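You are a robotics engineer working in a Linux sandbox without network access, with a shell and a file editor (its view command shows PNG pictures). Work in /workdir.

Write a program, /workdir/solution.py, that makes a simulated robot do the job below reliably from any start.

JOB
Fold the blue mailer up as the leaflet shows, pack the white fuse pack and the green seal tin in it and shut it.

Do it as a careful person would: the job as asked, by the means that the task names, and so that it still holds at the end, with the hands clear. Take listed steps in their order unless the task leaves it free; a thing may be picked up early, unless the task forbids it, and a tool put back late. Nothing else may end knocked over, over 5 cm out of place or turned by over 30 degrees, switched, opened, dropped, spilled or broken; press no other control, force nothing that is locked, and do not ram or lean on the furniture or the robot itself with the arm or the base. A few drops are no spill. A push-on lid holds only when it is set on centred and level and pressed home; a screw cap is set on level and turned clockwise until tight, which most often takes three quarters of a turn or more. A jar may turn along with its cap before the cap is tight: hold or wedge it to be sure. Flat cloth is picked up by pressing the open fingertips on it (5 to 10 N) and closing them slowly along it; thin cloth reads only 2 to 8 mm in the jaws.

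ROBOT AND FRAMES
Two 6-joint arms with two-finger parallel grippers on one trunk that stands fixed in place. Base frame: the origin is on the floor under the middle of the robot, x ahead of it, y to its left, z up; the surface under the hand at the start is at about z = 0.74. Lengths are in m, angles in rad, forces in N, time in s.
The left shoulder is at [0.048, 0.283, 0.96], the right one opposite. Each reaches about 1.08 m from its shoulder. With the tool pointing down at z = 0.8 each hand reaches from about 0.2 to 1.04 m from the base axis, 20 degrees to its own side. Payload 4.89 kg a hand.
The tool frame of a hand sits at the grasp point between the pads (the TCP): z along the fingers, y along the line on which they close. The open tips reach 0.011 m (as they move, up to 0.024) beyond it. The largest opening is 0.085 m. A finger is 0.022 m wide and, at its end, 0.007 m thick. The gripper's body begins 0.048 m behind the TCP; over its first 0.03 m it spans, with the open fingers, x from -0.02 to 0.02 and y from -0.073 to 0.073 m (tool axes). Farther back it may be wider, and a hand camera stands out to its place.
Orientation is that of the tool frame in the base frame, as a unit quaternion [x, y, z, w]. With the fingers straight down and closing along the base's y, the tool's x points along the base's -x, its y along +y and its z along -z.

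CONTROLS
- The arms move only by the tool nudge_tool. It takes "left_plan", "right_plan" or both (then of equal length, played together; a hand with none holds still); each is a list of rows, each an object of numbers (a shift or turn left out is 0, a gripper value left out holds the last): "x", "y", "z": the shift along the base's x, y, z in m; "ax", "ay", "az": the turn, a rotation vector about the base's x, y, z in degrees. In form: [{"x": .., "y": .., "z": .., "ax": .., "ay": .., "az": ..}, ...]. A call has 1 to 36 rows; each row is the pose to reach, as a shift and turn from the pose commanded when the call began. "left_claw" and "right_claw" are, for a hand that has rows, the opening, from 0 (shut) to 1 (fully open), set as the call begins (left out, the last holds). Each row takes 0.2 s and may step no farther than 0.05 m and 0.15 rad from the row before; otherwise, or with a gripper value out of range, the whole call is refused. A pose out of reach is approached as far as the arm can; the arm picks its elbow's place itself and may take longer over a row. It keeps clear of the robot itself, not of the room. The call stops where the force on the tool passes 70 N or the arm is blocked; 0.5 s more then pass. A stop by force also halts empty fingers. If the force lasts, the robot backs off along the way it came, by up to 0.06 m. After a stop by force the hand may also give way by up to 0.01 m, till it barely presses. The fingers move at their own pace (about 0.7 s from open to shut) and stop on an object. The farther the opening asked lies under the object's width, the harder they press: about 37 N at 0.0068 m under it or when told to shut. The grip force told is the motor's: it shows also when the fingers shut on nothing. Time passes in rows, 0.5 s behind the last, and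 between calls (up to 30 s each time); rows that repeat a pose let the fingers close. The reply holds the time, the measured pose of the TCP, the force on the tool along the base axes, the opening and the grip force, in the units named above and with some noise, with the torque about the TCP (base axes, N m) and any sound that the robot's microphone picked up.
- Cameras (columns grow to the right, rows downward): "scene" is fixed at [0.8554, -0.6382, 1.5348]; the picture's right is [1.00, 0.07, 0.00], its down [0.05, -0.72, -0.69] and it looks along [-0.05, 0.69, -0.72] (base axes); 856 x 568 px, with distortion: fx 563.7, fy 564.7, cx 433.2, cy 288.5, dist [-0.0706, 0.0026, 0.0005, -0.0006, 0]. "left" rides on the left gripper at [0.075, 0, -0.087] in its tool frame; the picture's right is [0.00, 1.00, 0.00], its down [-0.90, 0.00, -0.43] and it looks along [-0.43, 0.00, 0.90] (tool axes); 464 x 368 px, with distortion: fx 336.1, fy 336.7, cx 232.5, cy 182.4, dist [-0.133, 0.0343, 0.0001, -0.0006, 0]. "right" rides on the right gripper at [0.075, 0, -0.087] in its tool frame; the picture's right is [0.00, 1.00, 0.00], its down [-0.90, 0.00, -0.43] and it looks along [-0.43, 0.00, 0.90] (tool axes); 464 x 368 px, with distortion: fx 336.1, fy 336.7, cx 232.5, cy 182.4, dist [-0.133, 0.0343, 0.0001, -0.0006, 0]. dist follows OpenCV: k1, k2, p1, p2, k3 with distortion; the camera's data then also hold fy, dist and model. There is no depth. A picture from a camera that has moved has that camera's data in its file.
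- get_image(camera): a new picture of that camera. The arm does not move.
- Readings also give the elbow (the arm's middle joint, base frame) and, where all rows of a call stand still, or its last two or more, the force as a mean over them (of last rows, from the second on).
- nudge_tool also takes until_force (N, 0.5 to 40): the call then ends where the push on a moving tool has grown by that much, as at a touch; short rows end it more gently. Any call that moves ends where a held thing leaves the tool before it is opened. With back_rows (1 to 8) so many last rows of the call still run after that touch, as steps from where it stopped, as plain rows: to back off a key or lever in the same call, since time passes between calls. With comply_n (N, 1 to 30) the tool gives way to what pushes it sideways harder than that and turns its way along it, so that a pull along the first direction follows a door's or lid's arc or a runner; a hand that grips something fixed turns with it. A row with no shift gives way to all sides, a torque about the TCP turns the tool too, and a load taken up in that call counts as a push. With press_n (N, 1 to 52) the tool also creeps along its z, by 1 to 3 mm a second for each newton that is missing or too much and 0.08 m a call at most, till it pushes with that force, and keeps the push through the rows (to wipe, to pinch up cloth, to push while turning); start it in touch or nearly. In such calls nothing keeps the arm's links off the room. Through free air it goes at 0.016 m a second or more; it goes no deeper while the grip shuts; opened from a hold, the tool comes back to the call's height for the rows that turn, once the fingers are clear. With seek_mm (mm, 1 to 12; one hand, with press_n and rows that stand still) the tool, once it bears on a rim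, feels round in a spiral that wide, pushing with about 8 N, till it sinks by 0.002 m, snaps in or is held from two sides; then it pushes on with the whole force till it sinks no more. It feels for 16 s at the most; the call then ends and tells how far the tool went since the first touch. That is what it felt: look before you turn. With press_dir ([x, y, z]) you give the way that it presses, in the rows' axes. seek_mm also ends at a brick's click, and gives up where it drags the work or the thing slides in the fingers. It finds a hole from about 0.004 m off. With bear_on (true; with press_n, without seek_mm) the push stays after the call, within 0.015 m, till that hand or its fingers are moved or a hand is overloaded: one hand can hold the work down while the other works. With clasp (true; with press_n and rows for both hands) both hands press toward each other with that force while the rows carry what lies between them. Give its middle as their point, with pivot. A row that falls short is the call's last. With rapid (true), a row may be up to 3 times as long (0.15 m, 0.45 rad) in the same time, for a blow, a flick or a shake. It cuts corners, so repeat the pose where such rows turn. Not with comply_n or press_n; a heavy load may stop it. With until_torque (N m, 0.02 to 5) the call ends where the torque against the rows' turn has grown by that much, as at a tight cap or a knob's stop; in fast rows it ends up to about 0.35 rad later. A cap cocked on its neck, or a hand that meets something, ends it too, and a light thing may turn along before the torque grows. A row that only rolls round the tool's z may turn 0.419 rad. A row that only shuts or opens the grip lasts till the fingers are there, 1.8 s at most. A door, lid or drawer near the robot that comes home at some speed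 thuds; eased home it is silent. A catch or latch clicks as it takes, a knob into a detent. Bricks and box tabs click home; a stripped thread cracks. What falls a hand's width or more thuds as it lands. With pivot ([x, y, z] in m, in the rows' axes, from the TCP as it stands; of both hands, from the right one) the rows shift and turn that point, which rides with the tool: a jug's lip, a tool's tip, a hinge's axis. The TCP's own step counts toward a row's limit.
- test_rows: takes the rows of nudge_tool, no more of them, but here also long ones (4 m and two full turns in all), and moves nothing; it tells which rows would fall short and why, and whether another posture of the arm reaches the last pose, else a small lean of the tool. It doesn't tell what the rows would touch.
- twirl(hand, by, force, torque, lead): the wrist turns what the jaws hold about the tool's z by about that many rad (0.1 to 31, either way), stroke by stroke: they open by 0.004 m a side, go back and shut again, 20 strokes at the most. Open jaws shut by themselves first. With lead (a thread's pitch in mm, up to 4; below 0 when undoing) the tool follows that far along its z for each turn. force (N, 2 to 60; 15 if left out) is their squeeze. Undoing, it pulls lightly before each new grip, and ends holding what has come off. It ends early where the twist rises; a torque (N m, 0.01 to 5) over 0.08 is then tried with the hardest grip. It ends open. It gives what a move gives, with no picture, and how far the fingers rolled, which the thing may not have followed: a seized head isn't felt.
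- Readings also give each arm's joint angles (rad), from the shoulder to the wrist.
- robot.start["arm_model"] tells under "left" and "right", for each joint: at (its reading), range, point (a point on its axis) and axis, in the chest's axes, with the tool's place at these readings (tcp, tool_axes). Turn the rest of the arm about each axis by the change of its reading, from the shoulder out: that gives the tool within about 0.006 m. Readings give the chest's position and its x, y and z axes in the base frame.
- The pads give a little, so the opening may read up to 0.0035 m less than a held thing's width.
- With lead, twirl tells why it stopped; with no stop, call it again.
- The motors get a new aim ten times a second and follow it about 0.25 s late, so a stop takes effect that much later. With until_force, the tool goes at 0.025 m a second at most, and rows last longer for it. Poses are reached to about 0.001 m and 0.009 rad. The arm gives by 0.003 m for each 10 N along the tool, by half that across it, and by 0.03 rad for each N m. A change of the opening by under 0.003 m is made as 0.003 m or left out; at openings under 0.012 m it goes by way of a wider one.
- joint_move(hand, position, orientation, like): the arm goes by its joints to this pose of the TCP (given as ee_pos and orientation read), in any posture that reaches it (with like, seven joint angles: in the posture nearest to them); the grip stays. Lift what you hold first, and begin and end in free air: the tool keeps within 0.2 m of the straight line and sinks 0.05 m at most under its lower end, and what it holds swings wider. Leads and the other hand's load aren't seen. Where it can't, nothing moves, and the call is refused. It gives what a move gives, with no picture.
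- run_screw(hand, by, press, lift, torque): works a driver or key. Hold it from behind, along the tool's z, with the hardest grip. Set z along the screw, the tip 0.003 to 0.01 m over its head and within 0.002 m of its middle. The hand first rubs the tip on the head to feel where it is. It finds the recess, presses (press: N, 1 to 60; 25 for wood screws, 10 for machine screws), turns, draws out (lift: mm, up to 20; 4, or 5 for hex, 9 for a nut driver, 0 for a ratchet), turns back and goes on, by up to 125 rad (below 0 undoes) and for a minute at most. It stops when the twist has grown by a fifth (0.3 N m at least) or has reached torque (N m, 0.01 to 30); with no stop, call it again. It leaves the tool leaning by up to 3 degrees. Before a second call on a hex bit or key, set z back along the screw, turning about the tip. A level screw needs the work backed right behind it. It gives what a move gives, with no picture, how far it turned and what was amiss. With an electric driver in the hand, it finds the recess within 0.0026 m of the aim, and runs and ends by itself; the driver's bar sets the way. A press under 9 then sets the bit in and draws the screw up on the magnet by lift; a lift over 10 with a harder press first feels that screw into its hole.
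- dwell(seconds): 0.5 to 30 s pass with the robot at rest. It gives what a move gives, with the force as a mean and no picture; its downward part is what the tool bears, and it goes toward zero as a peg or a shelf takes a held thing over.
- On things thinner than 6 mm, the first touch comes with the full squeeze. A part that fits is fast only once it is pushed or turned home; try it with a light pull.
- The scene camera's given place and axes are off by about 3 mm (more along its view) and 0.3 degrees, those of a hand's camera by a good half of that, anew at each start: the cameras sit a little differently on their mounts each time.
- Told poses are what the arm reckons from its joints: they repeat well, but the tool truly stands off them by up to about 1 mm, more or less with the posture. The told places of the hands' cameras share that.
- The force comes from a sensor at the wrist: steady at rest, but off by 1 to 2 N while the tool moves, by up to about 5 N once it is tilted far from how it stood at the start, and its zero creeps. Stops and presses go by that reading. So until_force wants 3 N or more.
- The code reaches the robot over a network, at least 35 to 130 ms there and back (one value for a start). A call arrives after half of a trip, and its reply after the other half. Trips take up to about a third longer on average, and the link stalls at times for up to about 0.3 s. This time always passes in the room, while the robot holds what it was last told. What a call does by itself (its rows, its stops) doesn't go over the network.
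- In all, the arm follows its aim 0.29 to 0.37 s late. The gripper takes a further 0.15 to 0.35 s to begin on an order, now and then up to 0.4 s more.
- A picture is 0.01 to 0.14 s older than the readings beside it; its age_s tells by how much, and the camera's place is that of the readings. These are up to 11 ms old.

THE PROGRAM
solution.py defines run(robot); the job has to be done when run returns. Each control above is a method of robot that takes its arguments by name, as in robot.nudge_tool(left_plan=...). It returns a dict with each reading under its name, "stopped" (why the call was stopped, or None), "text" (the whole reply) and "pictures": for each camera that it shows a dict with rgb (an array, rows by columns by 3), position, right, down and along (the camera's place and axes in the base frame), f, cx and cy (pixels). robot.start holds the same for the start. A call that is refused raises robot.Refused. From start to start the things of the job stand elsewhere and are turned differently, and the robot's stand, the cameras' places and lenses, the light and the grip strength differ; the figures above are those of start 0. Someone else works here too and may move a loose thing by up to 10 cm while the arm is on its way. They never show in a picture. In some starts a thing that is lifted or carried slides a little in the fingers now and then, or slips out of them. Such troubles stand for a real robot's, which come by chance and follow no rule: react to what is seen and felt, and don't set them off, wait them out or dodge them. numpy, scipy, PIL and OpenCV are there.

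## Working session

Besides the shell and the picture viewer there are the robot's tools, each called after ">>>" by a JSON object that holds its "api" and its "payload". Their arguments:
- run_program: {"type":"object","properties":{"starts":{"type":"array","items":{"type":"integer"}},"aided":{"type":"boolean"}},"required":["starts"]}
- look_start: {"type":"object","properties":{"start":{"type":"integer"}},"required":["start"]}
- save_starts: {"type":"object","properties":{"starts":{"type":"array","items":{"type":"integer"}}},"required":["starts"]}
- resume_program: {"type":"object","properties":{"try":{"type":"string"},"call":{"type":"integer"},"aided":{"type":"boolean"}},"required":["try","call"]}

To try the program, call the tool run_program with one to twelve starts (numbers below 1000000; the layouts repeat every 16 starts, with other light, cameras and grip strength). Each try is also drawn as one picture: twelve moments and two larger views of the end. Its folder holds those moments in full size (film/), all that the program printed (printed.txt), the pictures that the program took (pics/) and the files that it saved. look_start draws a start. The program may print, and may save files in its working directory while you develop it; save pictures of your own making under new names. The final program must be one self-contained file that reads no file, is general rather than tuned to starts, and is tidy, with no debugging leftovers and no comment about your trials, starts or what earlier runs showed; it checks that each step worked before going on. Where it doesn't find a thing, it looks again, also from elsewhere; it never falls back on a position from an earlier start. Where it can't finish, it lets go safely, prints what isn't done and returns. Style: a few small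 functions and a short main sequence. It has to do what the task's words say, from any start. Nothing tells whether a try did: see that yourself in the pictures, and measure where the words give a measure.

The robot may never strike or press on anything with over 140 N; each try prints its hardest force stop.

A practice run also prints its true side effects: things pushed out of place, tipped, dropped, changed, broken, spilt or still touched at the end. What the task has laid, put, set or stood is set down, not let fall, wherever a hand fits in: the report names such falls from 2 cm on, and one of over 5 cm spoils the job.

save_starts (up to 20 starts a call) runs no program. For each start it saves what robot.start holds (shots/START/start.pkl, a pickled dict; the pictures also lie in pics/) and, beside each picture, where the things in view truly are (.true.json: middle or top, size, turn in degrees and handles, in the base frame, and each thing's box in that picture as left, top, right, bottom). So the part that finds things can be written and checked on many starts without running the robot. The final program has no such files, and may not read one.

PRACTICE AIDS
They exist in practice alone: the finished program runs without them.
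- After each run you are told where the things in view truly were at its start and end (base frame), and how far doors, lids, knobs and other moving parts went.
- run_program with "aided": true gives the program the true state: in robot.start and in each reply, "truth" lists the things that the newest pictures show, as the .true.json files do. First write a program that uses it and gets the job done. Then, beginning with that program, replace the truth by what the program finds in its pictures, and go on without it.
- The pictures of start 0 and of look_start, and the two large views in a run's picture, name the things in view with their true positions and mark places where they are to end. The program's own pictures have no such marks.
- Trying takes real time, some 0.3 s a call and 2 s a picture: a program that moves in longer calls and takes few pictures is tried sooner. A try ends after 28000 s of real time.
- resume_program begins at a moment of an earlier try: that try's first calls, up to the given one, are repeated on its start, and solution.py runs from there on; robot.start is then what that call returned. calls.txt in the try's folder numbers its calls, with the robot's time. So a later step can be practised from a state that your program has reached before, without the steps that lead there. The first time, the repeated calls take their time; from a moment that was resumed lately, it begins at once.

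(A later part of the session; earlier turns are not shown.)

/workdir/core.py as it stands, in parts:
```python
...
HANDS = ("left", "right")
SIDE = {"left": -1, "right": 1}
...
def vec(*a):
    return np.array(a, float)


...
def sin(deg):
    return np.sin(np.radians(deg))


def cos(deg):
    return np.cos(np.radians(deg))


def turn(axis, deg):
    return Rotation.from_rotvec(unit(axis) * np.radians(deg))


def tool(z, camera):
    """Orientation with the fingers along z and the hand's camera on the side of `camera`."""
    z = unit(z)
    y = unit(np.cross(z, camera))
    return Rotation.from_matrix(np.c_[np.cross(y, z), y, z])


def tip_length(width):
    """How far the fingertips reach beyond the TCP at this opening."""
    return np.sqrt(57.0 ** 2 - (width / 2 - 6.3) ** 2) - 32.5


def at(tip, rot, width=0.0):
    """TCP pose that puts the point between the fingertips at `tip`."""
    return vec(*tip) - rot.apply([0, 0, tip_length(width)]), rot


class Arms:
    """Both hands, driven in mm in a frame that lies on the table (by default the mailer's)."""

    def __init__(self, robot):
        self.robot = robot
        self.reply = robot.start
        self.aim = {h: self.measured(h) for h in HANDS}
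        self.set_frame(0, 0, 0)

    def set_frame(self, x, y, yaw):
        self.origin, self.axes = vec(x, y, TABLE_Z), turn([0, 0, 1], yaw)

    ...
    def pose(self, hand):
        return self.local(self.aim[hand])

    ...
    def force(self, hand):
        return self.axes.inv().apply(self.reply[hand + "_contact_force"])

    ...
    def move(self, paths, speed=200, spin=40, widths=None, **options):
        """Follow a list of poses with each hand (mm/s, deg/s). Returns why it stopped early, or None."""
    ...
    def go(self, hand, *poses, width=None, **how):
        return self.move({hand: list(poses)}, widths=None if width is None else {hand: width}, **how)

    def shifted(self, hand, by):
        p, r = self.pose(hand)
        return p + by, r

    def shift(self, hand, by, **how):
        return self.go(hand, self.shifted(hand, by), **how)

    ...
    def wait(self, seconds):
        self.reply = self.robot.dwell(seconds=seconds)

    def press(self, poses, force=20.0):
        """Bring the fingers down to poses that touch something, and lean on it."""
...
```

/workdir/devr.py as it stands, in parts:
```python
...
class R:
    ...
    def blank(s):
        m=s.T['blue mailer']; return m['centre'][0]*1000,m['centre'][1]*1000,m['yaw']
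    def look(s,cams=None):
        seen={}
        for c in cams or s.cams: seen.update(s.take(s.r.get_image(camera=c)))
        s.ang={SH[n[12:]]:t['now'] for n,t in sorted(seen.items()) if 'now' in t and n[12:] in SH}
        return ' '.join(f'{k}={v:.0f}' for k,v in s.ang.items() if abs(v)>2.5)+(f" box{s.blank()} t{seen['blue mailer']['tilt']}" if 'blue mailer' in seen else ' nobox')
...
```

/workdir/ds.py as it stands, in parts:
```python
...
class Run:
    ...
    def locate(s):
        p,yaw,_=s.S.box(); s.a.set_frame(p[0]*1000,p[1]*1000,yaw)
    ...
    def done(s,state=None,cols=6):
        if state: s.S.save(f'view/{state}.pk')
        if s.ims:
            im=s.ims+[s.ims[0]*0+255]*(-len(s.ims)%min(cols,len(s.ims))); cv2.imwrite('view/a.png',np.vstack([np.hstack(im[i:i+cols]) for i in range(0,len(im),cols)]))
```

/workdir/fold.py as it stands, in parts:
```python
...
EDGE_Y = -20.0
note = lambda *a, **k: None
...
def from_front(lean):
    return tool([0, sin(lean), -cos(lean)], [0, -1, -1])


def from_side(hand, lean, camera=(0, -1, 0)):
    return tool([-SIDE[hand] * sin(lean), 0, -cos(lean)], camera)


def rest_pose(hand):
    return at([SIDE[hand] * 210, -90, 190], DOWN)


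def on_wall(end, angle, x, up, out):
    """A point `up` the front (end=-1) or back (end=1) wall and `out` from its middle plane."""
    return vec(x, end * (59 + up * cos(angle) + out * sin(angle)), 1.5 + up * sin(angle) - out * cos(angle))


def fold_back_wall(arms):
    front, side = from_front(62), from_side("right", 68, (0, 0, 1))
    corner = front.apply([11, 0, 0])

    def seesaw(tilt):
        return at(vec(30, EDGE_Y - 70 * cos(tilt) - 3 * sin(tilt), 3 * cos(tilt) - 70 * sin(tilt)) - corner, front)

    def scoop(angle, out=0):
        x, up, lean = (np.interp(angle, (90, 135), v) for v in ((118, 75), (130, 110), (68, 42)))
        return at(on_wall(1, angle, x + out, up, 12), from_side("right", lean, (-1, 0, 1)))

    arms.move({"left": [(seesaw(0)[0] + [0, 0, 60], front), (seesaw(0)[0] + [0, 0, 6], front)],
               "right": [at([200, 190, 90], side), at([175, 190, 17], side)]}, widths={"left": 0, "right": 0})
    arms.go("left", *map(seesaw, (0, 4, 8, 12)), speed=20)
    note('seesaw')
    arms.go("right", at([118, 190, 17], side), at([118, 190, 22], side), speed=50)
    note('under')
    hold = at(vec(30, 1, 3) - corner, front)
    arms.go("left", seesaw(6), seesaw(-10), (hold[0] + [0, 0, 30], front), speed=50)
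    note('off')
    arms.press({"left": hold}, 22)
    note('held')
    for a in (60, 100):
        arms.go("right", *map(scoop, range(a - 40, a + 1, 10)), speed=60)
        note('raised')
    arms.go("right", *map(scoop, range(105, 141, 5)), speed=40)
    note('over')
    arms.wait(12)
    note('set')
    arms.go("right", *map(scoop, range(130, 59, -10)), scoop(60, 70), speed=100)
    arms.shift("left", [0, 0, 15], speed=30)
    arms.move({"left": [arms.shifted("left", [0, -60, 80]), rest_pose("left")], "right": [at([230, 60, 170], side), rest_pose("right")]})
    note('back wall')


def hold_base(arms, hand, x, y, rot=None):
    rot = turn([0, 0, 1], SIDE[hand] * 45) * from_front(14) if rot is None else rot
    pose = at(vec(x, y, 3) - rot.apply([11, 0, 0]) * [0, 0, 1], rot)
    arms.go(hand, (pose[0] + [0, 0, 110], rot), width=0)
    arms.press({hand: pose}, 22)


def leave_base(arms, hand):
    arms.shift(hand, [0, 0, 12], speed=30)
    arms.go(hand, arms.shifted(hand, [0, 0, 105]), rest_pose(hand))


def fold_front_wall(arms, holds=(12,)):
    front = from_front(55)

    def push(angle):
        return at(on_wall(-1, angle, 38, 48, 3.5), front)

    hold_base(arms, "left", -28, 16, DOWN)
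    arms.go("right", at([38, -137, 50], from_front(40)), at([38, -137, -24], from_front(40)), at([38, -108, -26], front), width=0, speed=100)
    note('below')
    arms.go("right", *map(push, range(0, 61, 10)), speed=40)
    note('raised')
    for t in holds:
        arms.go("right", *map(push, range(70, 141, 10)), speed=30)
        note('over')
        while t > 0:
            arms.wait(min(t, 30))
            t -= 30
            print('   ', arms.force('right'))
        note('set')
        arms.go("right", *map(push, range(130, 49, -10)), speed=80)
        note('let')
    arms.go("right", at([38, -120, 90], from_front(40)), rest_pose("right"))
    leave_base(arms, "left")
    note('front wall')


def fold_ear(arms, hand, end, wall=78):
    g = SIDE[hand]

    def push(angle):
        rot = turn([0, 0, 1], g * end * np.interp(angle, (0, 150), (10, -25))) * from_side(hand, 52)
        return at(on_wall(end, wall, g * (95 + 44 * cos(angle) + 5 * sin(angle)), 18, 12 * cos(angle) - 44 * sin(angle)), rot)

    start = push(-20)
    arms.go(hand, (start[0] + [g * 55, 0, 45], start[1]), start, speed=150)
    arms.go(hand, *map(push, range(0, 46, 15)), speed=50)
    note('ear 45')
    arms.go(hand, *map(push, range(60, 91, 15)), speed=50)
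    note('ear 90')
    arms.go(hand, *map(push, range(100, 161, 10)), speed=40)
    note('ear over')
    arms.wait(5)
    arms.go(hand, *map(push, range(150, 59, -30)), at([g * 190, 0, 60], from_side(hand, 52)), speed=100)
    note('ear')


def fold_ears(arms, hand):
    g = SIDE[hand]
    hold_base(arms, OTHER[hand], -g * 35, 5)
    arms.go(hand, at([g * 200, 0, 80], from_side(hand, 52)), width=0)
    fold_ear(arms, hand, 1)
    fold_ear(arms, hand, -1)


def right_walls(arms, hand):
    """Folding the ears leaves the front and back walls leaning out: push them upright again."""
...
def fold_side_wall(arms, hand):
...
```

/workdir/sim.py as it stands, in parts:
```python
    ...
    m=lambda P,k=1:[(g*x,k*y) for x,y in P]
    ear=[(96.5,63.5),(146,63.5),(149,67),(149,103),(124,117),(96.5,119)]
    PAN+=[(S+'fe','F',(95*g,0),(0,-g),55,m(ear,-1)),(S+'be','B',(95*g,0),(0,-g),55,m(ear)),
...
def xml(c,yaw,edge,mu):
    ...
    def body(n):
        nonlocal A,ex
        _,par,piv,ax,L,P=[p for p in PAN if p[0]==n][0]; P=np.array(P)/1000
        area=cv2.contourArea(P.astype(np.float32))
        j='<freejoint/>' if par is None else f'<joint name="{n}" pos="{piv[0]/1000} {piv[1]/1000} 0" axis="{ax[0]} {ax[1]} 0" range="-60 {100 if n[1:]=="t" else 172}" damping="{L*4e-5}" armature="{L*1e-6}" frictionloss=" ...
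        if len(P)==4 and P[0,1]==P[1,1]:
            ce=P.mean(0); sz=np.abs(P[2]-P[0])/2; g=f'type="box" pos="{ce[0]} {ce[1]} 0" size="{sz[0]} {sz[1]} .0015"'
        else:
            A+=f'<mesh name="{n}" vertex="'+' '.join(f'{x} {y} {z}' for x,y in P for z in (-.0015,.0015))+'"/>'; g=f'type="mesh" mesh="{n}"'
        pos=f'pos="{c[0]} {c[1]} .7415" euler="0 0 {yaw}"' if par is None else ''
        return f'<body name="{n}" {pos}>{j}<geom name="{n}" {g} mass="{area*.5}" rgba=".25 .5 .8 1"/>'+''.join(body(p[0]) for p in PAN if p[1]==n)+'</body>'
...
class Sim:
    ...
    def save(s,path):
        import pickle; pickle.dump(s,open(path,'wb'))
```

>>> {"api": "resume_program", "payload": {"try": "runs/021_start13", "call": 95, "aided": true}}

```text
start 13: the program ran to its end; ended at 297 s after 41 calls; force stops 0; side effects: none; picture: runs/024_start13/film.png
truly, at the start (base frame, m): blue mailer middle [0.75, -0.007, 0.741], turned -93.0 degrees; white fuse pack middle [0.749, 0.314, 0.749], turned 180.0 degrees; blue mailer inside top [0.754, -0.007, 0.743], turned -93.0 degrees; green seal tin middle [0.734, -0.315, 0.749], turned -176.0 degrees; blue mailer left inner wall middle [0.761, 0.192, 0.741], turned to 0.0 degrees (shut 90.0, open 0.0); blue mailer left wall top middle [0.759, 0.158, 0.741], turned to 0.0 degrees (shut 90.0, open 0.0); blue mailer left front ear middle [0.668, 0.119, 0.741], turned to -0.0 degrees (shut 90.0, open 0.0); blue mailer left outer wall middle [0.758, 0.123, 0.741], turned to -0.0 degrees (shut 90.0, open 0.0); blue mailer right front ear middle [0.655, -0.123, 0.741], turned to -0.0 degrees (shut 90.0, open 0.0); blue mailer right inner wall middle [0.74, -0.206, 0.741], turned to 0.0 degrees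 (shut 90.0, open 0.0); blue mailer left back ear middle [0.846, 0.109, 0.741], turned to 0.0 degrees (shut 90.0, open 0.0); blue mailer right wall top middle [0.741, -0.171, 0.741], turned to 0.0 degrees (shut 90.0, open 0.0); blue mailer right outer wall middle [0.743, -0.137, 0.741], turned to -0.0 degrees (shut 90.0, open 0.0); blue mailer front wall middle [0.66, -0.002, 0.741], turned to 0.0 degrees (shut 90.0, open 0.0); blue mailer left lid wing middle [0.936, 0.094, 0.741], turned to 0.0 degrees (shut 90.0, open 0.0); blue mailer right back ear middle [0.833, -0.133, 0.741], turned to 0.0 degrees (shut 90.0, open 0.0)
truly, at the end (base frame, m): blue mailer middle [0.61, 0.007, 0.741], turned -87.0 degrees; white fuse pack middle [0.749, 0.314, 0.749], turned 180.0 degrees; blue mailer inside top [0.614, 0.007, 0.743], turned -87.0 degrees; green seal tin middle [0.734, -0.315, 0.749], turned -176.0 degrees; blue mailer left inner wall middle [0.605, 0.12, 0.814], turned to 66.1 degrees (shut 90.0, open 0.0); blue mailer left wall top middle [0.603, 0.146, 0.794], turned to 30.5 degrees (shut 90.0, open 0.0); blue mailer left front ear middle [0.564, 0.1, 0.777], turned to 89.3 degrees (shut 90.0, open 0.0); blue mailer left lid wing middle [0.688, 0.121, 0.86], turned to 0.0 degrees (shut 90.0, open 0.0); blue mailer right front ear middle [0.573, -0.09, 0.777], turned to 89.4 degrees (shut 90.0, open 0.0); blue mailer right lid wing middle [0.695, -0.099, 0.861], turned to 8.0 degrees (shut 90.0, open 0.0); blue mailer left outer wall middle [0.604, 0.125, 0.766], turned to 50.9 degrees (shut 90.0, open 0.0); blue mailer right inner wall middle [0.619, -0.192, 0.742], turned to -0.0 degrees (shut 90.0, open 0.0); blue mailer right wall top middle [0.617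, -0.158, 0.742], turned to 0.2 degrees (shut 90.0, open 0.0); blue mailer left back ear middle [0.645, 0.104, 0.777], turned to 89.1 degrees (shut 90.0, open 0.0); blue mailer right outer wall middle [0.615, -0.123, 0.742], turned to 0.5 degrees (shut 90.0, open 0.0); blue mailer right back ear middle [0.654, -0.086, 0.777], turned to 90.7 degrees (shut 90.0, open 0.0)
truly, parts that move: blue mailer left inner wall turns from 90 (shut) to 0 (open) degrees: 0 at the start, 0 to 115.5 on the way, 66.1 at the end; blue mailer left wall top turns from 90 (shut) to 0 (open) degrees: 0 at the start, 0 to 62.9 on the way, 30.5 at the end; blue mailer left front ear turns from 90 (shut) to 0 (open) degrees: -0 at the start, -0 to 103.8 on the way, 89.3 at the end; blue mailer left outer wall turns from 90 (shut) to 0 (open) degrees: -0 at the start, -0 to 93.3 on the way, 50.9 at the end; blue mailer right front ear turns from 90 (shut) to 0 (open) degrees: -0 at the start, -0 to 89.5 on the way, 89.4 at the end; blue mailer right inner wall turns from 90 (shut) to 0 (open) degrees: 0 at the start, 0 to 0 on the way, -0 at the end; blue mailer left back ear turns from 90 (shut) to 0 (open) degrees: 0 at the start, 0 to 106.2 on the way, 89.1 at the end; blue mailer right wall top turns from 90 (shut) to 0 (open) degrees: 0 at the start, 0 to 0.2 on the way, 0.2 at the end
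8 upright l[1 1 0] r[ 3 -6 28] B=92 F=70 Lbe=89 Lfe=92 lid=4 Rbe=91 Rfe=90 Rw=8 box(607.0, 0.0, -87.0) t0
11 upright l[ 1 -1  0] r[ 2 -5 29] B=78 F=89 Lbe=89 Lfe=92 Rbe=91 Rfe=90 Rw=8 box(607.0, 0.0, -87.0) t0
14 below l[-1  2  2] r[ 1 -5 28] B=78 F=76 Lbe=89 Lfe=92 Rbe=91 Rfe=90 box(608.0, 0.0, -87.0) t0
16 40 l[-1  2  1] r[ 2 -5 28] 
17 80 l[-1  2  1] r[ 2 -4 27] 
19 opened l[0 2 1] r[ 1 -4 27] B=78 F=76 Lbe=89 Lfe=92 Li=4 Lo=87 Lt=5 Rbe=91 Rfe=90 box(608.0, 0.0, -87.0) t0
21 r30 l[-1  2  3] r[ 2 -4 28] 
22 r60 l[-1  2  3] r[ 1 -4 27] 
23 r90 l[-1  1  3] r[ 2 -4 28] B=78 F=76 Lbe=101 Lfe=104 Li=21 Lo=92 Lt=63 Rbe=91 Rfe=90 box(608.0, 0.0, -87.0) t0
25 r115 l[0 2 3] r[ 1 -4 28] B=78 F=75 Lbe=96 Lfe=98 Li=61 Lo=91 Lt=52 Rbe=91 Rfe=90 box(608.0, 0.0, -87.0) t0
27 r135 l[0 1 6] r[ 2 -3 28] B=78 F=75 Lbe=92 Lfe=93 Li=90 Lo=90 Lt=44 Rbe=91 Rfe=90 box(608.0, 0.0, -87.0) t0
   STOP stopped in row 1 (left hand): the held thing left the tool; the commanded pose is now the measured one {} 
29 r150 l[1 1 1] r[ 0 -1  3] B=78 F=76 Lbe=89 Lfe=89 Li=104 Lo=89 Lt=39 Rbe=91 Rfe=90 box(608.0, 1.0, -87.0) t0
31 r165 l[ 2  0 10] r[-1  1  3] B=78 F=76 Lbe=90 Lfe=89 Li=114 Lo=90 Lt=37 Rbe=91 Rfe=90 box(609.0, 3.0, -87.0) t0
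34 pinch l[1 1 6] r[-1  0  3] B=79 F=78 Lbe=90 Lfe=89 Li=116 Lo=90 Lt=43 Rbe=91 Rfe=90 box(609.0, 5.0, -87.0) t0
39 side wall l[0 1 0] r[0 0 0] Lbe=89 Lfe=89 Li=66 Lo=51 Lt=30 Rbe=91 Rfe=89 Rw=8 box(610.0, 7.0, -87.0) t0
Lbe=89 Lfe=89 Li=66 Lo=51 Lt=30 Rbe=91 Rfe=89 Rw=8 box(610.0, 7.0, -87.0) t0
```

```bash
cd /workdir
cat > solution.py <<'E'
import sys; sys.path.insert(0,'/workdir')
from devr import *
from drag import *
from fold import *
def run(robot):
    r=R(robot,looks=('over','let'),cams=('left',)); a=arms=r.a
    r.look(('scene',)); a.set_frame(*r.blank())
    front = from_front(55)
    def push(angle): return at(on_wall(-1, angle, 38, 50, 5), front)
    hold_base(arms, "left", -28, 32, from_front(10))
    arms.go("right", at([38, -137, 50], from_front(40)), at([38, -137, -24], from_front(40)), at([38, -108, -26], front), width=0, speed=100)
    arms.go("right", *map(push, range(0, 61, 10)), speed=40)
    arms.go("right", *map(push, range(70, 131, 10)), speed=30)
    for t in (138,144,149,154,159,164):
        arms.go("right", push(t), speed=15); r.note('over')
        if np.linalg.norm(a.force('right'))>22: break
    arms.wait(12); r.note('over')
    arms.go("right", *map(push, range(t-10, 49, -10)), speed=80); r.note('let')
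E
```

```text
(no output)
```

>>> {"api": "resume_program", "payload": {"try": "runs/021_start13", "call": 38, "aided": true}}

```text
start 13: the program ran to its end; ended at 126 s after 24 calls; force stops 0; side effects: kit box is still touched; picture: runs/025_start13/film.png
truly, at the start (base frame, m): blue mailer middle [0.75, -0.007, 0.741], turned -93.0 degrees; white fuse pack middle [0.749, 0.314, 0.749], turned 180.0 degrees; blue mailer inside top [0.754, -0.007, 0.743], turned -93.0 degrees; green seal tin middle [0.734, -0.315, 0.749], turned -176.0 degrees; blue mailer left inner wall middle [0.761, 0.192, 0.741], turned to 0.0 degrees (shut 90.0, open 0.0); blue mailer left wall top middle [0.759, 0.158, 0.741], turned to 0.0 degrees (shut 90.0, open 0.0); blue mailer left front ear middle [0.668, 0.119, 0.741], turned to -0.0 degrees (shut 90.0, open 0.0); blue mailer left outer wall middle [0.758, 0.123, 0.741], turned to -0.0 degrees (shut 90.0, open 0.0); blue mailer right front ear middle [0.655, -0.123, 0.741], turned to -0.0 degrees (shut 90.0, open 0.0); blue mailer right inner wall middle [0.74, -0.206, 0.741], turned to 0.0 degrees (shut 90.0, open 0.0); blue mailer left back ear middle [0.846, 0.109, 0.741], turned to 0.0 degrees (shut 90.0, open 0.0); blue mailer right wall top middle [0.741, -0.171, 0.741], turned to 0.0 degrees (shut 90.0, open 0.0); blue mailer right outer wall middle [0.743, -0.137, 0.741], turned to -0.0 degrees (shut 90.0, open 0.0); blue mailer front wall middle [0.66, -0.002, 0.741], turned to 0.0 degrees (shut 90.0, open 0.0); blue mailer left lid wing middle [0.936, 0.094, 0.741], turned to 0.0 degrees (shut 90.0, open 0.0); blue mailer right back ear middle [0.833, -0.133, 0.741], turned to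 0.0 degrees (shut 90.0, open 0.0)
truly, at the end (base frame, m): blue mailer middle [0.604, -0.001, 0.741], turned -89.0 degrees; white fuse pack middle [0.749, 0.314, 0.749], turned 180.0 degrees; blue mailer inside top [0.608, -0.001, 0.743], turned -89.0 degrees; green seal tin middle [0.734, -0.315, 0.749], turned -176.0 degrees; blue mailer back wall middle [0.67, 0.0, 0.772], turned to 76.3 degrees (shut 90.0, open 0.0); blue mailer front wall middle [0.547, -0.002, 0.773], turned to 94.8 degrees (shut 90.0, open 0.0); blue mailer right front ear middle [0.533, -0.117, 0.773], turned to -39.6 degrees (shut 90.0, open 0.0); blue mailer left back ear middle [0.669, 0.121, 0.771], turned to -1.2 degrees (shut 90.0, open 0.0); blue mailer left outer wall middle [0.602, 0.129, 0.742], turned to 0.1 degrees (shut 90.0, open 0.0); blue mailer lid middle [0.69, 0.0, 0.859], turned to 1.0 degrees (shut 90.0, open 0.0); blue mailer left front ear middle [0.529, 0.113, 0.773], turned to -39.6 degrees (shut 90.0, open 0.0); blue mailer left lid wing middle [0.689, 0.111, 0.859], turned to 0.0 degrees (shut 90.0, open 0.0); blue mailer left wall top middle [0.601, 0.164, 0.742], turned to 0.2 degrees (shut 90.0, open 0.0); blue mailer right back ear middle [0.673, -0.121, 0.771], turned to -1.2 degrees (shut 90.0, open 0.0); blue mailer right outer wall middle [0.606, -0.131, 0.742], turned to 0.1 degrees (shut 90.0, open 0.0); blue mailer right lid wing middle [0.689, -0.11, 0.86], turned to 8.2 degrees (shut 90.0, open 0.0)
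truly, parts that move: blue mailer left inner wall turns from 90 (shut) to 0 (open) degrees: 0 at the start, 0 to 0.1 on the way, 0.1 at the end; blue mailer left wall top turns from 90 (shut) to 0 (open) degrees: 0 at the start, 0 to 0.2 on the way, 0.2 at the end; blue mailer left front ear turns from 90 (shut) to 0 (open) degrees: -0 at the start, -70.1 to -0 on the way, -39.6 at the end; blue mailer left outer wall turns from 90 (shut) to 0 (open) degrees: -0 at the start, -0 to 1 on the way, 0.1 at the end; blue mailer right front ear turns from 90 (shut) to 0 (open) degrees: -0 at the start, -70.1 to -0 on the way, -39.6 at the end; blue mailer right inner wall turns from 90 (shut) to 0 (open) degrees: 0 at the start, 0 to 0 on the way, 0 at the end; blue mailer left back ear turns from 90 (shut) to 0 (open) degrees: 0 at the start, -1.3 to 0 on the way, -1.2 at the end; blue mailer right wall top turns from 90 (shut) to 0 (open) degrees: 0 at the start, 0 to 0.2 on the way, 0.2 at the end
9 over l[ 0  1 18] r[ 1 -3  5] B=76 F=129 box(603.0, -1.0, -89.0) t0
11 over l[ 0  1 17] r[ 0 -4  7] B=76 F=136 box(603.0, -1.0, -89.0) t0
13 over l[ 0  1 17] r[-1 -5 10] B=76 F=140 Lfe=-10 Rfe=-10 box(603.0, -1.0, -89.0) t0
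15 over l[ 0  2 17] r[ 2 -8 14] B=76 F=144 Lfe=-19 Rfe=-19 box(604.0, -1.0, -89.0) t0
17 over l[ 0  2 17] r[ 1 -9 17] B=76 F=148 Lfe=-29 Rfe=-29 box(604.0, -1.0, -89.0) t0
19 over l[ 0  2 17] r[ 2 -9 17] B=76 F=154 Lfe=-52 Rfe=-52 box(604.0, -1.0, -89.0) t0
21 over l[ 0  2 17] r[ 0 -5 11] B=76 F=158 Lfe=-70 Rfe=-70 box(604.0, -1.0, -89.0) t0
23 let l[ 0  2 18] r[0 1 0] B=76 F=95 Lfe=-40 Rfe=-40 Rw=8 box(604.0, -1.0, -89.0) t0
```

```bash
cd /workdir
python3 - <<'E'
s=open('sim.py').read()
s=s.replace("ear=[(96.5,63.5),(146,63.5),(149,67),(149,103),(124,117),(96.5,119)]","ear=[(97.3,62.7),(146,63.5),(149,67),(149,103),(124,117.5),(97.3,119)]")
s=s.replace('range="-60 {100 if n[1:]=="t" else 172}"','range="-85 {115 if n[1:] in ("t","i") else 172}"')
open('sim.py','w').write(s)
f=open('/workdir/fold.py').read()
i=f.index('def fold_back_wall'); j=f.index('def hold_base(')
f=f[:i]+'''def fold_back_wall(arms):
    front, side = from_front(60), from_side("right", 68, (0, 0, 1))
    corner = front.apply([11, 0, 0])

    def seesaw(tilt):
        return at(vec(30, EDGE_Y - 68 * cos(tilt) - 3 * sin(tilt), 3 * cos(tilt) - 68 * sin(tilt)) - corner, front)

    def scoop(angle, away=0):
        x, up, out, lean, back = (np.interp(angle, (80, 110, 135, 160), v) for v in (
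            (118, 90, 75, 72), (130, 115, 80, 55), (12, 11, 9, 5), (68, 45, 25, 20), (0, 12, 15, 15)))
        return at(on_wall(1, angle, x + away, up, out), turn([1, 0, 0], -back) * from_side("right", lean, (-1, 0, 1)))

    arms.move({"left": [(seesaw(0)[0] + [0, 0, 60], front), (seesaw(0)[0] + [0, 0, 6], front)],
               "right": [at([200, 190, 90], side), at([175, 190, 17], side)]}, widths={"left": 0, "right": 0})
    arms.go("left", *map(seesaw, (0, 4, 8, 12)), speed=20)
    note('seesaw')
    arms.go("right", at([118, 190, 17], side), at([118, 190, 22], side), speed=50)
    note('under')
    hold = at(vec(30, -3, 3) - corner, front)
    arms.go("left", seesaw(6), seesaw(-10), (hold[0] + [0, 0, 30], front), speed=50)
    note('off')
    arms.press({"left": hold}, 22)
    note('held')
    arms.go("right", *map(scoop, range(20, 101, 10)), speed=70)
    note('raised')
    arms.go("right", *map(scoop, range(105, 136, 5)), speed=50)
    note('135')
    arms.go("right", *map(scoop, range(140, 161, 5)), speed=25)
    note('over')
    arms.wait(12)
    note('set')
    arms.go("right", *map(scoop, range(150, 69, -10)), scoop(70, 70), speed=100)
    arms.shift("left", [0, 0, 15], speed=30)
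    arms.move({"left": [arms.shifted("left", [0, -50, 80]), rest_pose("left")], "right": [at([230, 60, 170], side), rest_pose("right")]})
    note('back wall')


'''+f[j:]
i=f.index('def fold_front_wall'); j=f.index('def fold_ear(')
f=f[:i]+'''def fold_front_wall(arms):
    front, steep = from_front(55), from_front(40)

    def push(angle):
        return at(on_wall(-1, angle, 38, 50, 5), front)

    hold_base(arms, "left", -24, 30, turn([0, 0, 1], -25) * from_front(18))
    arms.go("right", at([38, -137, 50], steep), at([38, -137, -24], steep), at([38, -108, -26], front), width=0, speed=100)
    note('below')
    arms.go("right", *map(push, range(0, 141, 10)), speed=40)
    arms.go("right", *map(push, (150, 157, 162)), speed=20)
    note('over')
    arms.wait(12)
    note('set')
    arms.go("right", *map(push, range(150, 59, -10)), at([38, -110, 100], steep), speed=80)
    arms.go("right", rest_pose("right"))
    leave_base(arms, "left")
    note('front wall')


'''+f[j:]
f=f.replace("def fold_ear(arms, hand, end, wall=78):","def fold_ear(arms, hand, end, wall=86):").replace("start = push(-20)","start = push(-45)").replace("*map(push, range(0, 46, 15))","*map(push, range(-30, 46, 15))").replace("(start[0] + [g * 55, 0, 45], start[1]), start","(start[0] + [g * 65, -end * 30, 45], start[1]), (start[0] + [g * 45, 0, 10], start[1]), start")
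open('/workdir/fold.py','w').write(f)
E
cat > t.py <<'E'
from ds import *
from fold import *
import sys
r=Run(); a=r.a; r.only=('raised','135','over','ear')
a.move({h:[rest_pose(h)] for h in HANDS})
fold_back_wall(a); r.locate(); fold_front_wall(a); r.locate(); r.done('s0')
n=fold.note
fold.note=lambda t: n(t) if t in ('ear','upright','r90','r135','r165','pinch','side wall') else 0
fold_ears(a,'right'); a.go('right',rest_pose('right')); leave_base(a,'left'); fold_ears(a,'left'); r.S.save('view/s1.pk')
right_walls(a,'left'); fold_side_wall(a,'left')
E
time python3 t.py 2>&1 | cut -c1-200
```

```text
seesaw     | box [ 0.  -0.8] -0.0 t12  
       
under      | box [ 0.  -0.7] 0.0 t12  
       
off        | box [ 0.  -0.7] 0.0 t12  
       
held      B=8 lid=3 Rw=8 | box [ 0.  -0.4] 0.0 t4  
       r.fing-|Rw:2 l.pad+|base:9 l.pad-|base:9
raised    B=96 lid=6 Rw=8 | box [-2.1 -1.4] 0.4 t0  
       l.pad+|base:12 l.pad-|base:12 r.fing-|Rw:5 r.knu-|Rw:10
135       B=132 lid=6 Rw=3 | box [-0.8 -1.4] 0.4 t0  
       l.pad+|base:8 l.pad-|base:9 r.fing-|Rw:4 r.knu-|Rw:11 r.pad-|Rw:3 r.pad-|lid:3
over      B=154 lid=-26 Rbe=-11 Rw=3 Lbe=-11 | box [-1.4 -1.6] 0.5 t0  
       l.pad+|base:11 l.pad-|base:10 r.pad-|lid:16 l.bbox|lid:5 Ro|Rbe:21 Lo|Lbe:21 r.pad-|B:21
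set       B=154 lid=-27 Rbe=-12 Rw=3 Lbe=-12 | box [-2.4 -0.6] 1.2 t0  
       l.pad+|base:11 l.pad-|base:9 r.pad-|B:20 l.bbox|lid:5 Ro|Rbe:22 Lo|Lbe:22
back wall B=93 Rw=3 | box [-1.6 -0.4] -2.3 t0  
       l.pad+|base:13 l.pad-|base:13 r.pad-|B:9 l.bbox|lid:4 r.pad-|lid:12 Ro|Rbe:12 Lo|Lbe:13 r.pad-|Rw:1 r.fing-|Rw:1
below     B=84 tuck=70 Rw=3 | box [ 0.  -0.5] -2.5 t0  
       l.bbox|tuck:25 l.pad+|base:11 l.pad-|base:11
over      F=162 B=84 tuck=70 Rfe=-17 Rw=3 Lfe=-17 | box [0.2 0.2] -2.5 t0  
       l.pad+|base:11 l.pad-|base:13 r.pad+|F:5 r.pad-|F:5 Ro|Rfe:25 Lo|Lfe:25
set       F=163 B=84 tuck=70 Rfe=-17 Rw=3 Lfe=-18 | box [0.2 0.2] -2.4 t0  
       l.pad+|base:11 l.pad-|base:11 r.pad+|F:4 r.pad-|F:5 Ro|Rfe:25 Lo|Lfe:25
front wall F=102 B=82 tuck=61 Rw=3 | box [-11.2  21.1] -6.5 t0  
       l.pad+|base:11 l.pad-|base:11 r.pad+|F:3 r.pad-|F:3 Ro|Rfe:19 Lo|Lfe:19
ear       F=102 B=83 tuck=61 Rbe=98 Rw=3 | box [-0.2 -0.2] -6.5 t0  
       l.pad+|base:11 l.pad-|base:11 r.fing+|Rbe:2 r.pad+|Rbe:2
ear       F=86 B=81 tuck=61 Rfe=65 Rbe=97 Rw=3 | box [-41.3  11.8] -0.1 t0  
       l.pad+|base:13 l.pad-|base:14 r.pad-|Rfe:1 r.pad+|Rfe:23 Ro|Rfe:14 l.link-|F:7 base|Rfe:3
ear       F=86 B=67 tuck=61 Rfe=53 Rbe=97 Rw=3 | box [-33.4 -36.4] 33.5 t0  
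       l.pad+|base:11 l.pad-|base:11 r.pad+|base:33 r.pad-|base:12 l.pad-|B:13 base|Rbe:7 l.rod|Lw:8 l.body|Lw:3 r.link-|Rfe:1 l.cam|Lw:1
   STOP the force on the tool passed its limit {} 
   STOP the force on the tool passed its limit {} 
   STOP the force on the tool passed its limit {} 
ear       F=71 B=83 tuck=61 Rfe=53 Rbe=97 Rw=3 Lbe=64 Lw=69 | box [-27.3  22.4] -5.1 t0  
       r.pad+|base:17 r.pad-|base:32 l.pad+|Lbe:76 base|Rbe:37 Lo|Lbe:21 base|Lbe:30 l.fing+|Lbe:24 l.palm|Lw:9 l.body|Lw:20 l.bbox|Lw:21 l.knu+|Lbe:3 l.ilink+|Lbe:1 r.link+|F:1 l.palm|Lbe:2 l.pad-|F:
upright   F=71 B=86 tuck=61 Rfe=53 Rbe=97 Rw=3 Lbe=64 Lw=69 | box [-27.5  22.5] -5.1 t0  
       r.pad+|base:11 r.pad-|base:11
upright   F=71 B=86 tuck=61 Rfe=53 Rbe=97 Rw=3 Lbe=64 Lw=69 | box [-27.6  22.5] -5.1 t0  
       r.pad+|base:11 r.pad-|base:11
   STOP the force on the tool passed its limit {} 
   STOP the force on the tool passed its limit {} 
r90       F=71 B=71 lid=23 tuck=61 Rfe=53 Rbe=97 Rw=3 Lbe=64 Lw=99 | box [-27.5  22.5] -5.1 t0  
       r.pad+|base:11 r.pad-|base:11 l.pad-|table:73 l.pad+|table:62 l.bbox|Lw:11
r135      F=71 B=62 lid=38 tuck=61 Rfe=53 Rbe=97 Rw=3 Lbe=64 Lw=119 | box [-27.4  22.5] -5.1 t0  
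       r.pad+|base:11 r.pad-|base:11 l.bbox|Lw:8
r165      F=71 B=65 lid=11 tuck=61 Rfe=53 Rbe=97 Rw=3 Lbe=64 Lw=71 | box [-27.4  22.5] -5.1 t0  
       r.pad+|base:11 r.pad-|base:11 l.bbox|Lw:6
pinch     F=71 B=65 lid=11 tuck=61 Rfe=53 Rbe=97 Rw=3 Lbe=64 Lw=71 | box [-27.5  22.6] -5.1 t0  
       r.pad+|base:11 r.pad-|base:11
side wall F=71 B=65 lid=11 tuck=61 Rfe=53 Rbe=97 Rw=3 Lbe=64 Lw=71 | box [-27.5  22.6] -5.1 t0  
       r.pad+|base:11 r.pad-|base:11
real	0m28.552s
user	0m28.557s
sys	0m0.072s
```

```bash
cd /workdir; python3 - <<'E'
f=open('/workdir/fold.py').read()
i=f.index('def fold_back_wall'); j=f.index('def fold_ear(')
f=f[:i]+'''def pressing(x, y, rot, z=3.0):
    """The leaning fingertips' lowest edge on the card."""
    return at(vec(x, y, z) - rot.apply([11, 0, 0]) * [0, 0, 1], rot)


def fold_back_wall(arms):
    def seesaw(tilt):
        return pressing(30, EDGE_Y - 63 * cos(tilt), from_front(58), 3 - 68 * sin(tilt))

    def scoop(angle, away=0):
        x, up, out, lean, back = (np.interp(angle, (40, 70, 90, 120, 140, 157), v) for v in (
            (118, 116, 105, 80, 75, 72), (130, 130, 122, 92, 62, 48), (12, 12, 11, 9, 7, 6), (68, 64, 55, 42, 32, 25), (0, 25, 35, 30, 22, 18)))
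        rot = tool([-sin(lean), -cos(lean) * sin(back), -cos(lean) * cos(back)], [0, -sin(angle), cos(angle)])
        return at(on_wall(1, angle, x + away, up, out), rot)

    side = scoop(0)[1]
    arms.move({"left": [raised(seesaw(0), 60), raised(seesaw(0), 6)],
               "right": [at([200, 190, 90], side), at([175, 190, 17], side)]}, widths={"left": 0, "right": 0})
    arms.go("left", *map(seesaw, (0, 4, 8, 12)), speed=20)
    note('seesaw')
    arms.go("right", at([118, 190, 17], side), at([118, 190, 22], side), speed=50)
    note('under')
    hold = pressing(30, 2, from_front(65))
    arms.go("left", seesaw(6), seesaw(-10), raised(hold, 30), speed=50)
    note('off')
    arms.press({"left": hold}, 22)
    note('held')
    arms.go("right", *map(scoop, range(20, 101, 10)), speed=70)
    note('raised')
    arms.go("right", *map(scoop, range(105, 136, 5)), speed=50)
    note('135')
    arms.go("right", *map(scoop, range(140, 159, 6)), speed=25)
    note('over')
    arms.wait(12)
    note('set')
    arms.go("right", *map(scoop, range(150, 69, -10)), scoop(70, 80), speed=100)
    arms.shift("left", [0, 0, 15], speed=30)
    arms.move({"left": [arms.shifted("left", [0, -50, 80]), rest_pose("left")], "right": [raised(scoop(70, 110), 40), rest_pose("right")]})
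    note('back wall')


def hold_base(arms, hand, x, y, rot=None):
    rot = turn([0, 0, 1], SIDE[hand] * 45) * from_front(14) if rot is None else rot
    arms.go(hand, pressing(x, -8, rot, 110), pressing(x, -8, rot, 30), width=0)
    arms.press({hand: pressing(x, y, rot)}, 22)


def leave_base(arms, hand):
    arms.shift(hand, [0, 0, 14], speed=30)
    (x, _, _), rot = tip_of(arms.pose(hand))
    arms.go(hand, pressing(x, -8, rot, 30), pressing(x, -8, rot, 110), rest_pose(hand))


def fold_front_wall(arms):
    front, steep = from_front(55), from_front(40)

    def push(angle):
        return at(on_wall(-1, angle, 38, 50, 5), front)

    hold_base(arms, "left", -28, 28, from_front(12))
    arms.go("right", at([38, -137, 50], steep), at([38, -137, -24], steep), at([38, -108, -26], front), width=0, speed=100)
    note('below')
    arms.go("right", *map(push, range(0, 141, 10)), speed=40)
    arms.go("right", *map(push, (146, 152, 157)), speed=20)
    note('over')
    arms.wait(12)
    note('set')
    arms.go("right", *map(push, range(150, 59, -10)), at([38, -110, 100], steep), speed=80)
    arms.go("right", rest_pose("right"))
    leave_base(arms, "left")
    note('front wall')


'''+f[j:]
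open('/workdir/fold.py','w').write(f)
s=open('core.py').read()
s=s.replace('''class Arms:''','''def tip_of(pose, width=0.0):
    return pose[0] + pose[1].apply([0, 0, tip_length(width)]), pose[1]


def raised(pose, by):
    return pose[0] + [0, 0, by], pose[1]


class Arms:''')
open('core.py','w').write(s)
E
time python3 t.py 2>&1 | cut -c1-200 | tail -n +7
```

```text
held      B=9 lid=3 Rw=8 | box [ 0.  -0.4] 0.0 t4  
       r.fing-|Rw:2 l.pad+|base:9 l.pad-|base:9
raised    B=96 lid=6 Rw=4 | box [-0.1 -1.1] -0.1 t0  
       l.pad+|base:11 l.pad-|base:11 r.fing-|Rw:2 r.pad-|Rw:2 r.pad+|Rw:2 r.fing+|Rw:2
135       B=134 lid=3 | box [-0.1 -1.1] -0.0 t0  
       l.pad+|base:8 l.pad-|base:8 r.pad-|Rw:3 r.pad-|lid:5
over      B=152 lid=-18 Rbe=-10 Lbe=-9 | box [-0.1 -1. ] -0.0 t0  
       l.pad+|base:9 l.pad-|base:9 r.pad-|lid:3 Ro|Rbe:20 Lo|Lbe:19 r.pad-|B:5 l.bbox|lid:3 r.pad+|lid:9 r.pad+|B:16
set       B=152 lid=-18 Rbe=-10 Lbe=-10 | box [-0.5 -0.2] 0.4 t0  
       l.pad+|base:10 l.pad-|base:9 r.pad+|B:16 l.bbox|lid:3 Ro|Rbe:20 Lo|Lbe:20
back wall B=91 | box [-0.5  0.6] 0.1 t0  
       l.pad+|base:9 l.pad-|base:9 r.pad+|B:11 l.bbox|lid:3 Ro|Rbe:19 Lo|Lbe:19 r.pad-|B:1 r.pad+|lid:5 r.pad-|lid:2 r.pad+|Rw:1
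below     B=89 | box [ 0.  -0.1] 0.1 t0  
       l.pad+|base:11 l.pad-|base:11
over      F=155 B=87 Rfe=-12 Lfe=-12 | box [0.2 0.5] 0.2 t0  
       l.pad+|base:11 l.pad-|base:11 r.pad+|F:5 r.pad-|F:5 Ro|Rfe:22 Lo|Lfe:22
set       F=156 B=88 Rfe=-13 Lfe=-13 | box [0.2 0.4] 0.2 t0  
       l.pad+|base:11 l.pad-|base:11 r.pad+|F:5 r.pad-|F:4 Ro|Rfe:23 Lo|Lfe:23
front wall F=98 B=87 | box [ 0.2 -0.2] 0.2 t0  
       l.pad+|base:11 l.pad-|base:11 r.pad+|F:3 r.pad-|F:3 Ro|Rfe:13 Lo|Lfe:13
ear       F=98 B=83 Rbe=98 | box [-0.2 -0.4] 0.1 t0  
       l.pad+|base:11 l.pad-|base:11 r.pad+|Rbe:2
ear       F=86 B=83 Rfe=98 Rbe=98 | box [-0.3 -0.1] 0.4 t0  
       l.pad+|base:11 l.pad-|base:11 r.pad+|Rfe:3 Ro|Rfe:2
ear       F=86 B=81 Rfe=98 Rbe=98 Lbe=98 | box [-0.  -0.4] 0.4 t0  
       l.pad+|base:11 l.pad-|base:11 r.pad+|base:11 r.pad-|base:11 l.fing-|Lbe:1 l.pad-|Lbe:2
ear       F=85 B=82 Rfe=98 Rbe=98 Lfe=98 Lbe=98 | box [-0.  -0.3] 0.3 t0  
       r.pad+|base:11 r.pad-|base:11 l.pad-|Lfe:2
upright   F=85 B=93 Rfe=98 Rbe=98 Lfe=98 Lbe=98 | box [-0.1 -0.2] 0.4 t0  
       r.pad+|base:11 r.pad-|base:11 base|Rbe:1 base|Lbe:1
upright   F=91 B=93 Rfe=98 Rbe=98 Lfe=98 Lbe=98 | box [-0.  -0.3] 0.4 t0  
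       r.pad+|base:11 r.pad-|base:11 l.pad+|F:1
r90       F=91 B=90 Rfe=98 Rbe=98 Lfe=98 Lbe=98 Lo=91 Lt=75 Li=10 | box [ 0.6 -0.5] 0.5 t0  
       r.pad+|base:18 r.pad-|base:11 l.fing-|Li:13 l.pad-|Li:3 Lw|Li:10 Lo|Lfe:1 Lo|Lbe:2 l.bbox|Lw:10
r135      F=91 B=90 Rfe=98 Rbe=98 Lfe=95 Lbe=95 Lo=91 Lt=110 Li=20 | box [ 0.8 -0.5] 0.5 t0  
       r.pad+|base:11 r.pad-|base:11 Lo|Lfe:2 Lo|Lbe:3 l.pad+|Lo:12 l.pad-|Li:5 Lt|Lfe:3 Lfe|Li:2 Lt|Lbe:4 Lbe|Li:2
r165      F=90 B=90 Rfe=98 Rbe=98 Lfe=90 Lbe=90 Lo=90 Lt=111 Li=52 | box [ 0.5 -0.5] 0.5 t0  
       r.pad+|base:11 r.pad-|base:11 Lo|Lfe:1 Lt|Lfe:6 Lo|Lbe:2 Lt|Lbe:7 l.pad+|Lo:10 l.pad-|Li:4
pinch     F=90 B=89 Rfe=98 Rbe=98 Lfe=90 Lbe=90 Lo=90 Lt=90 Li=90 | box [ 0.5 -0.6] 0.5 t0 {'L'} 
       base|Li:29 r.pad+|base:11 r.pad-|base:11 Lt|Lfe:2 Lt|Lbe:2 l.pad+|Lo:37 l.pad-|Li:36 Lo|Lfe:1 Lfe|Li:10 Lo|Lbe:1 Lbe|Li:11
side wall F=90 B=89 Rfe=98 Rbe=98 Lfe=90 Lbe=90 Lo=90 Lt=90 Li=90 | box [ 0.3 -0.6] 0.4 t0 {'L'} 
       r.pad+|base:11 r.pad-|base:11
real	0m34.670s
user	0m34.680s
sys	0m0.104s
```

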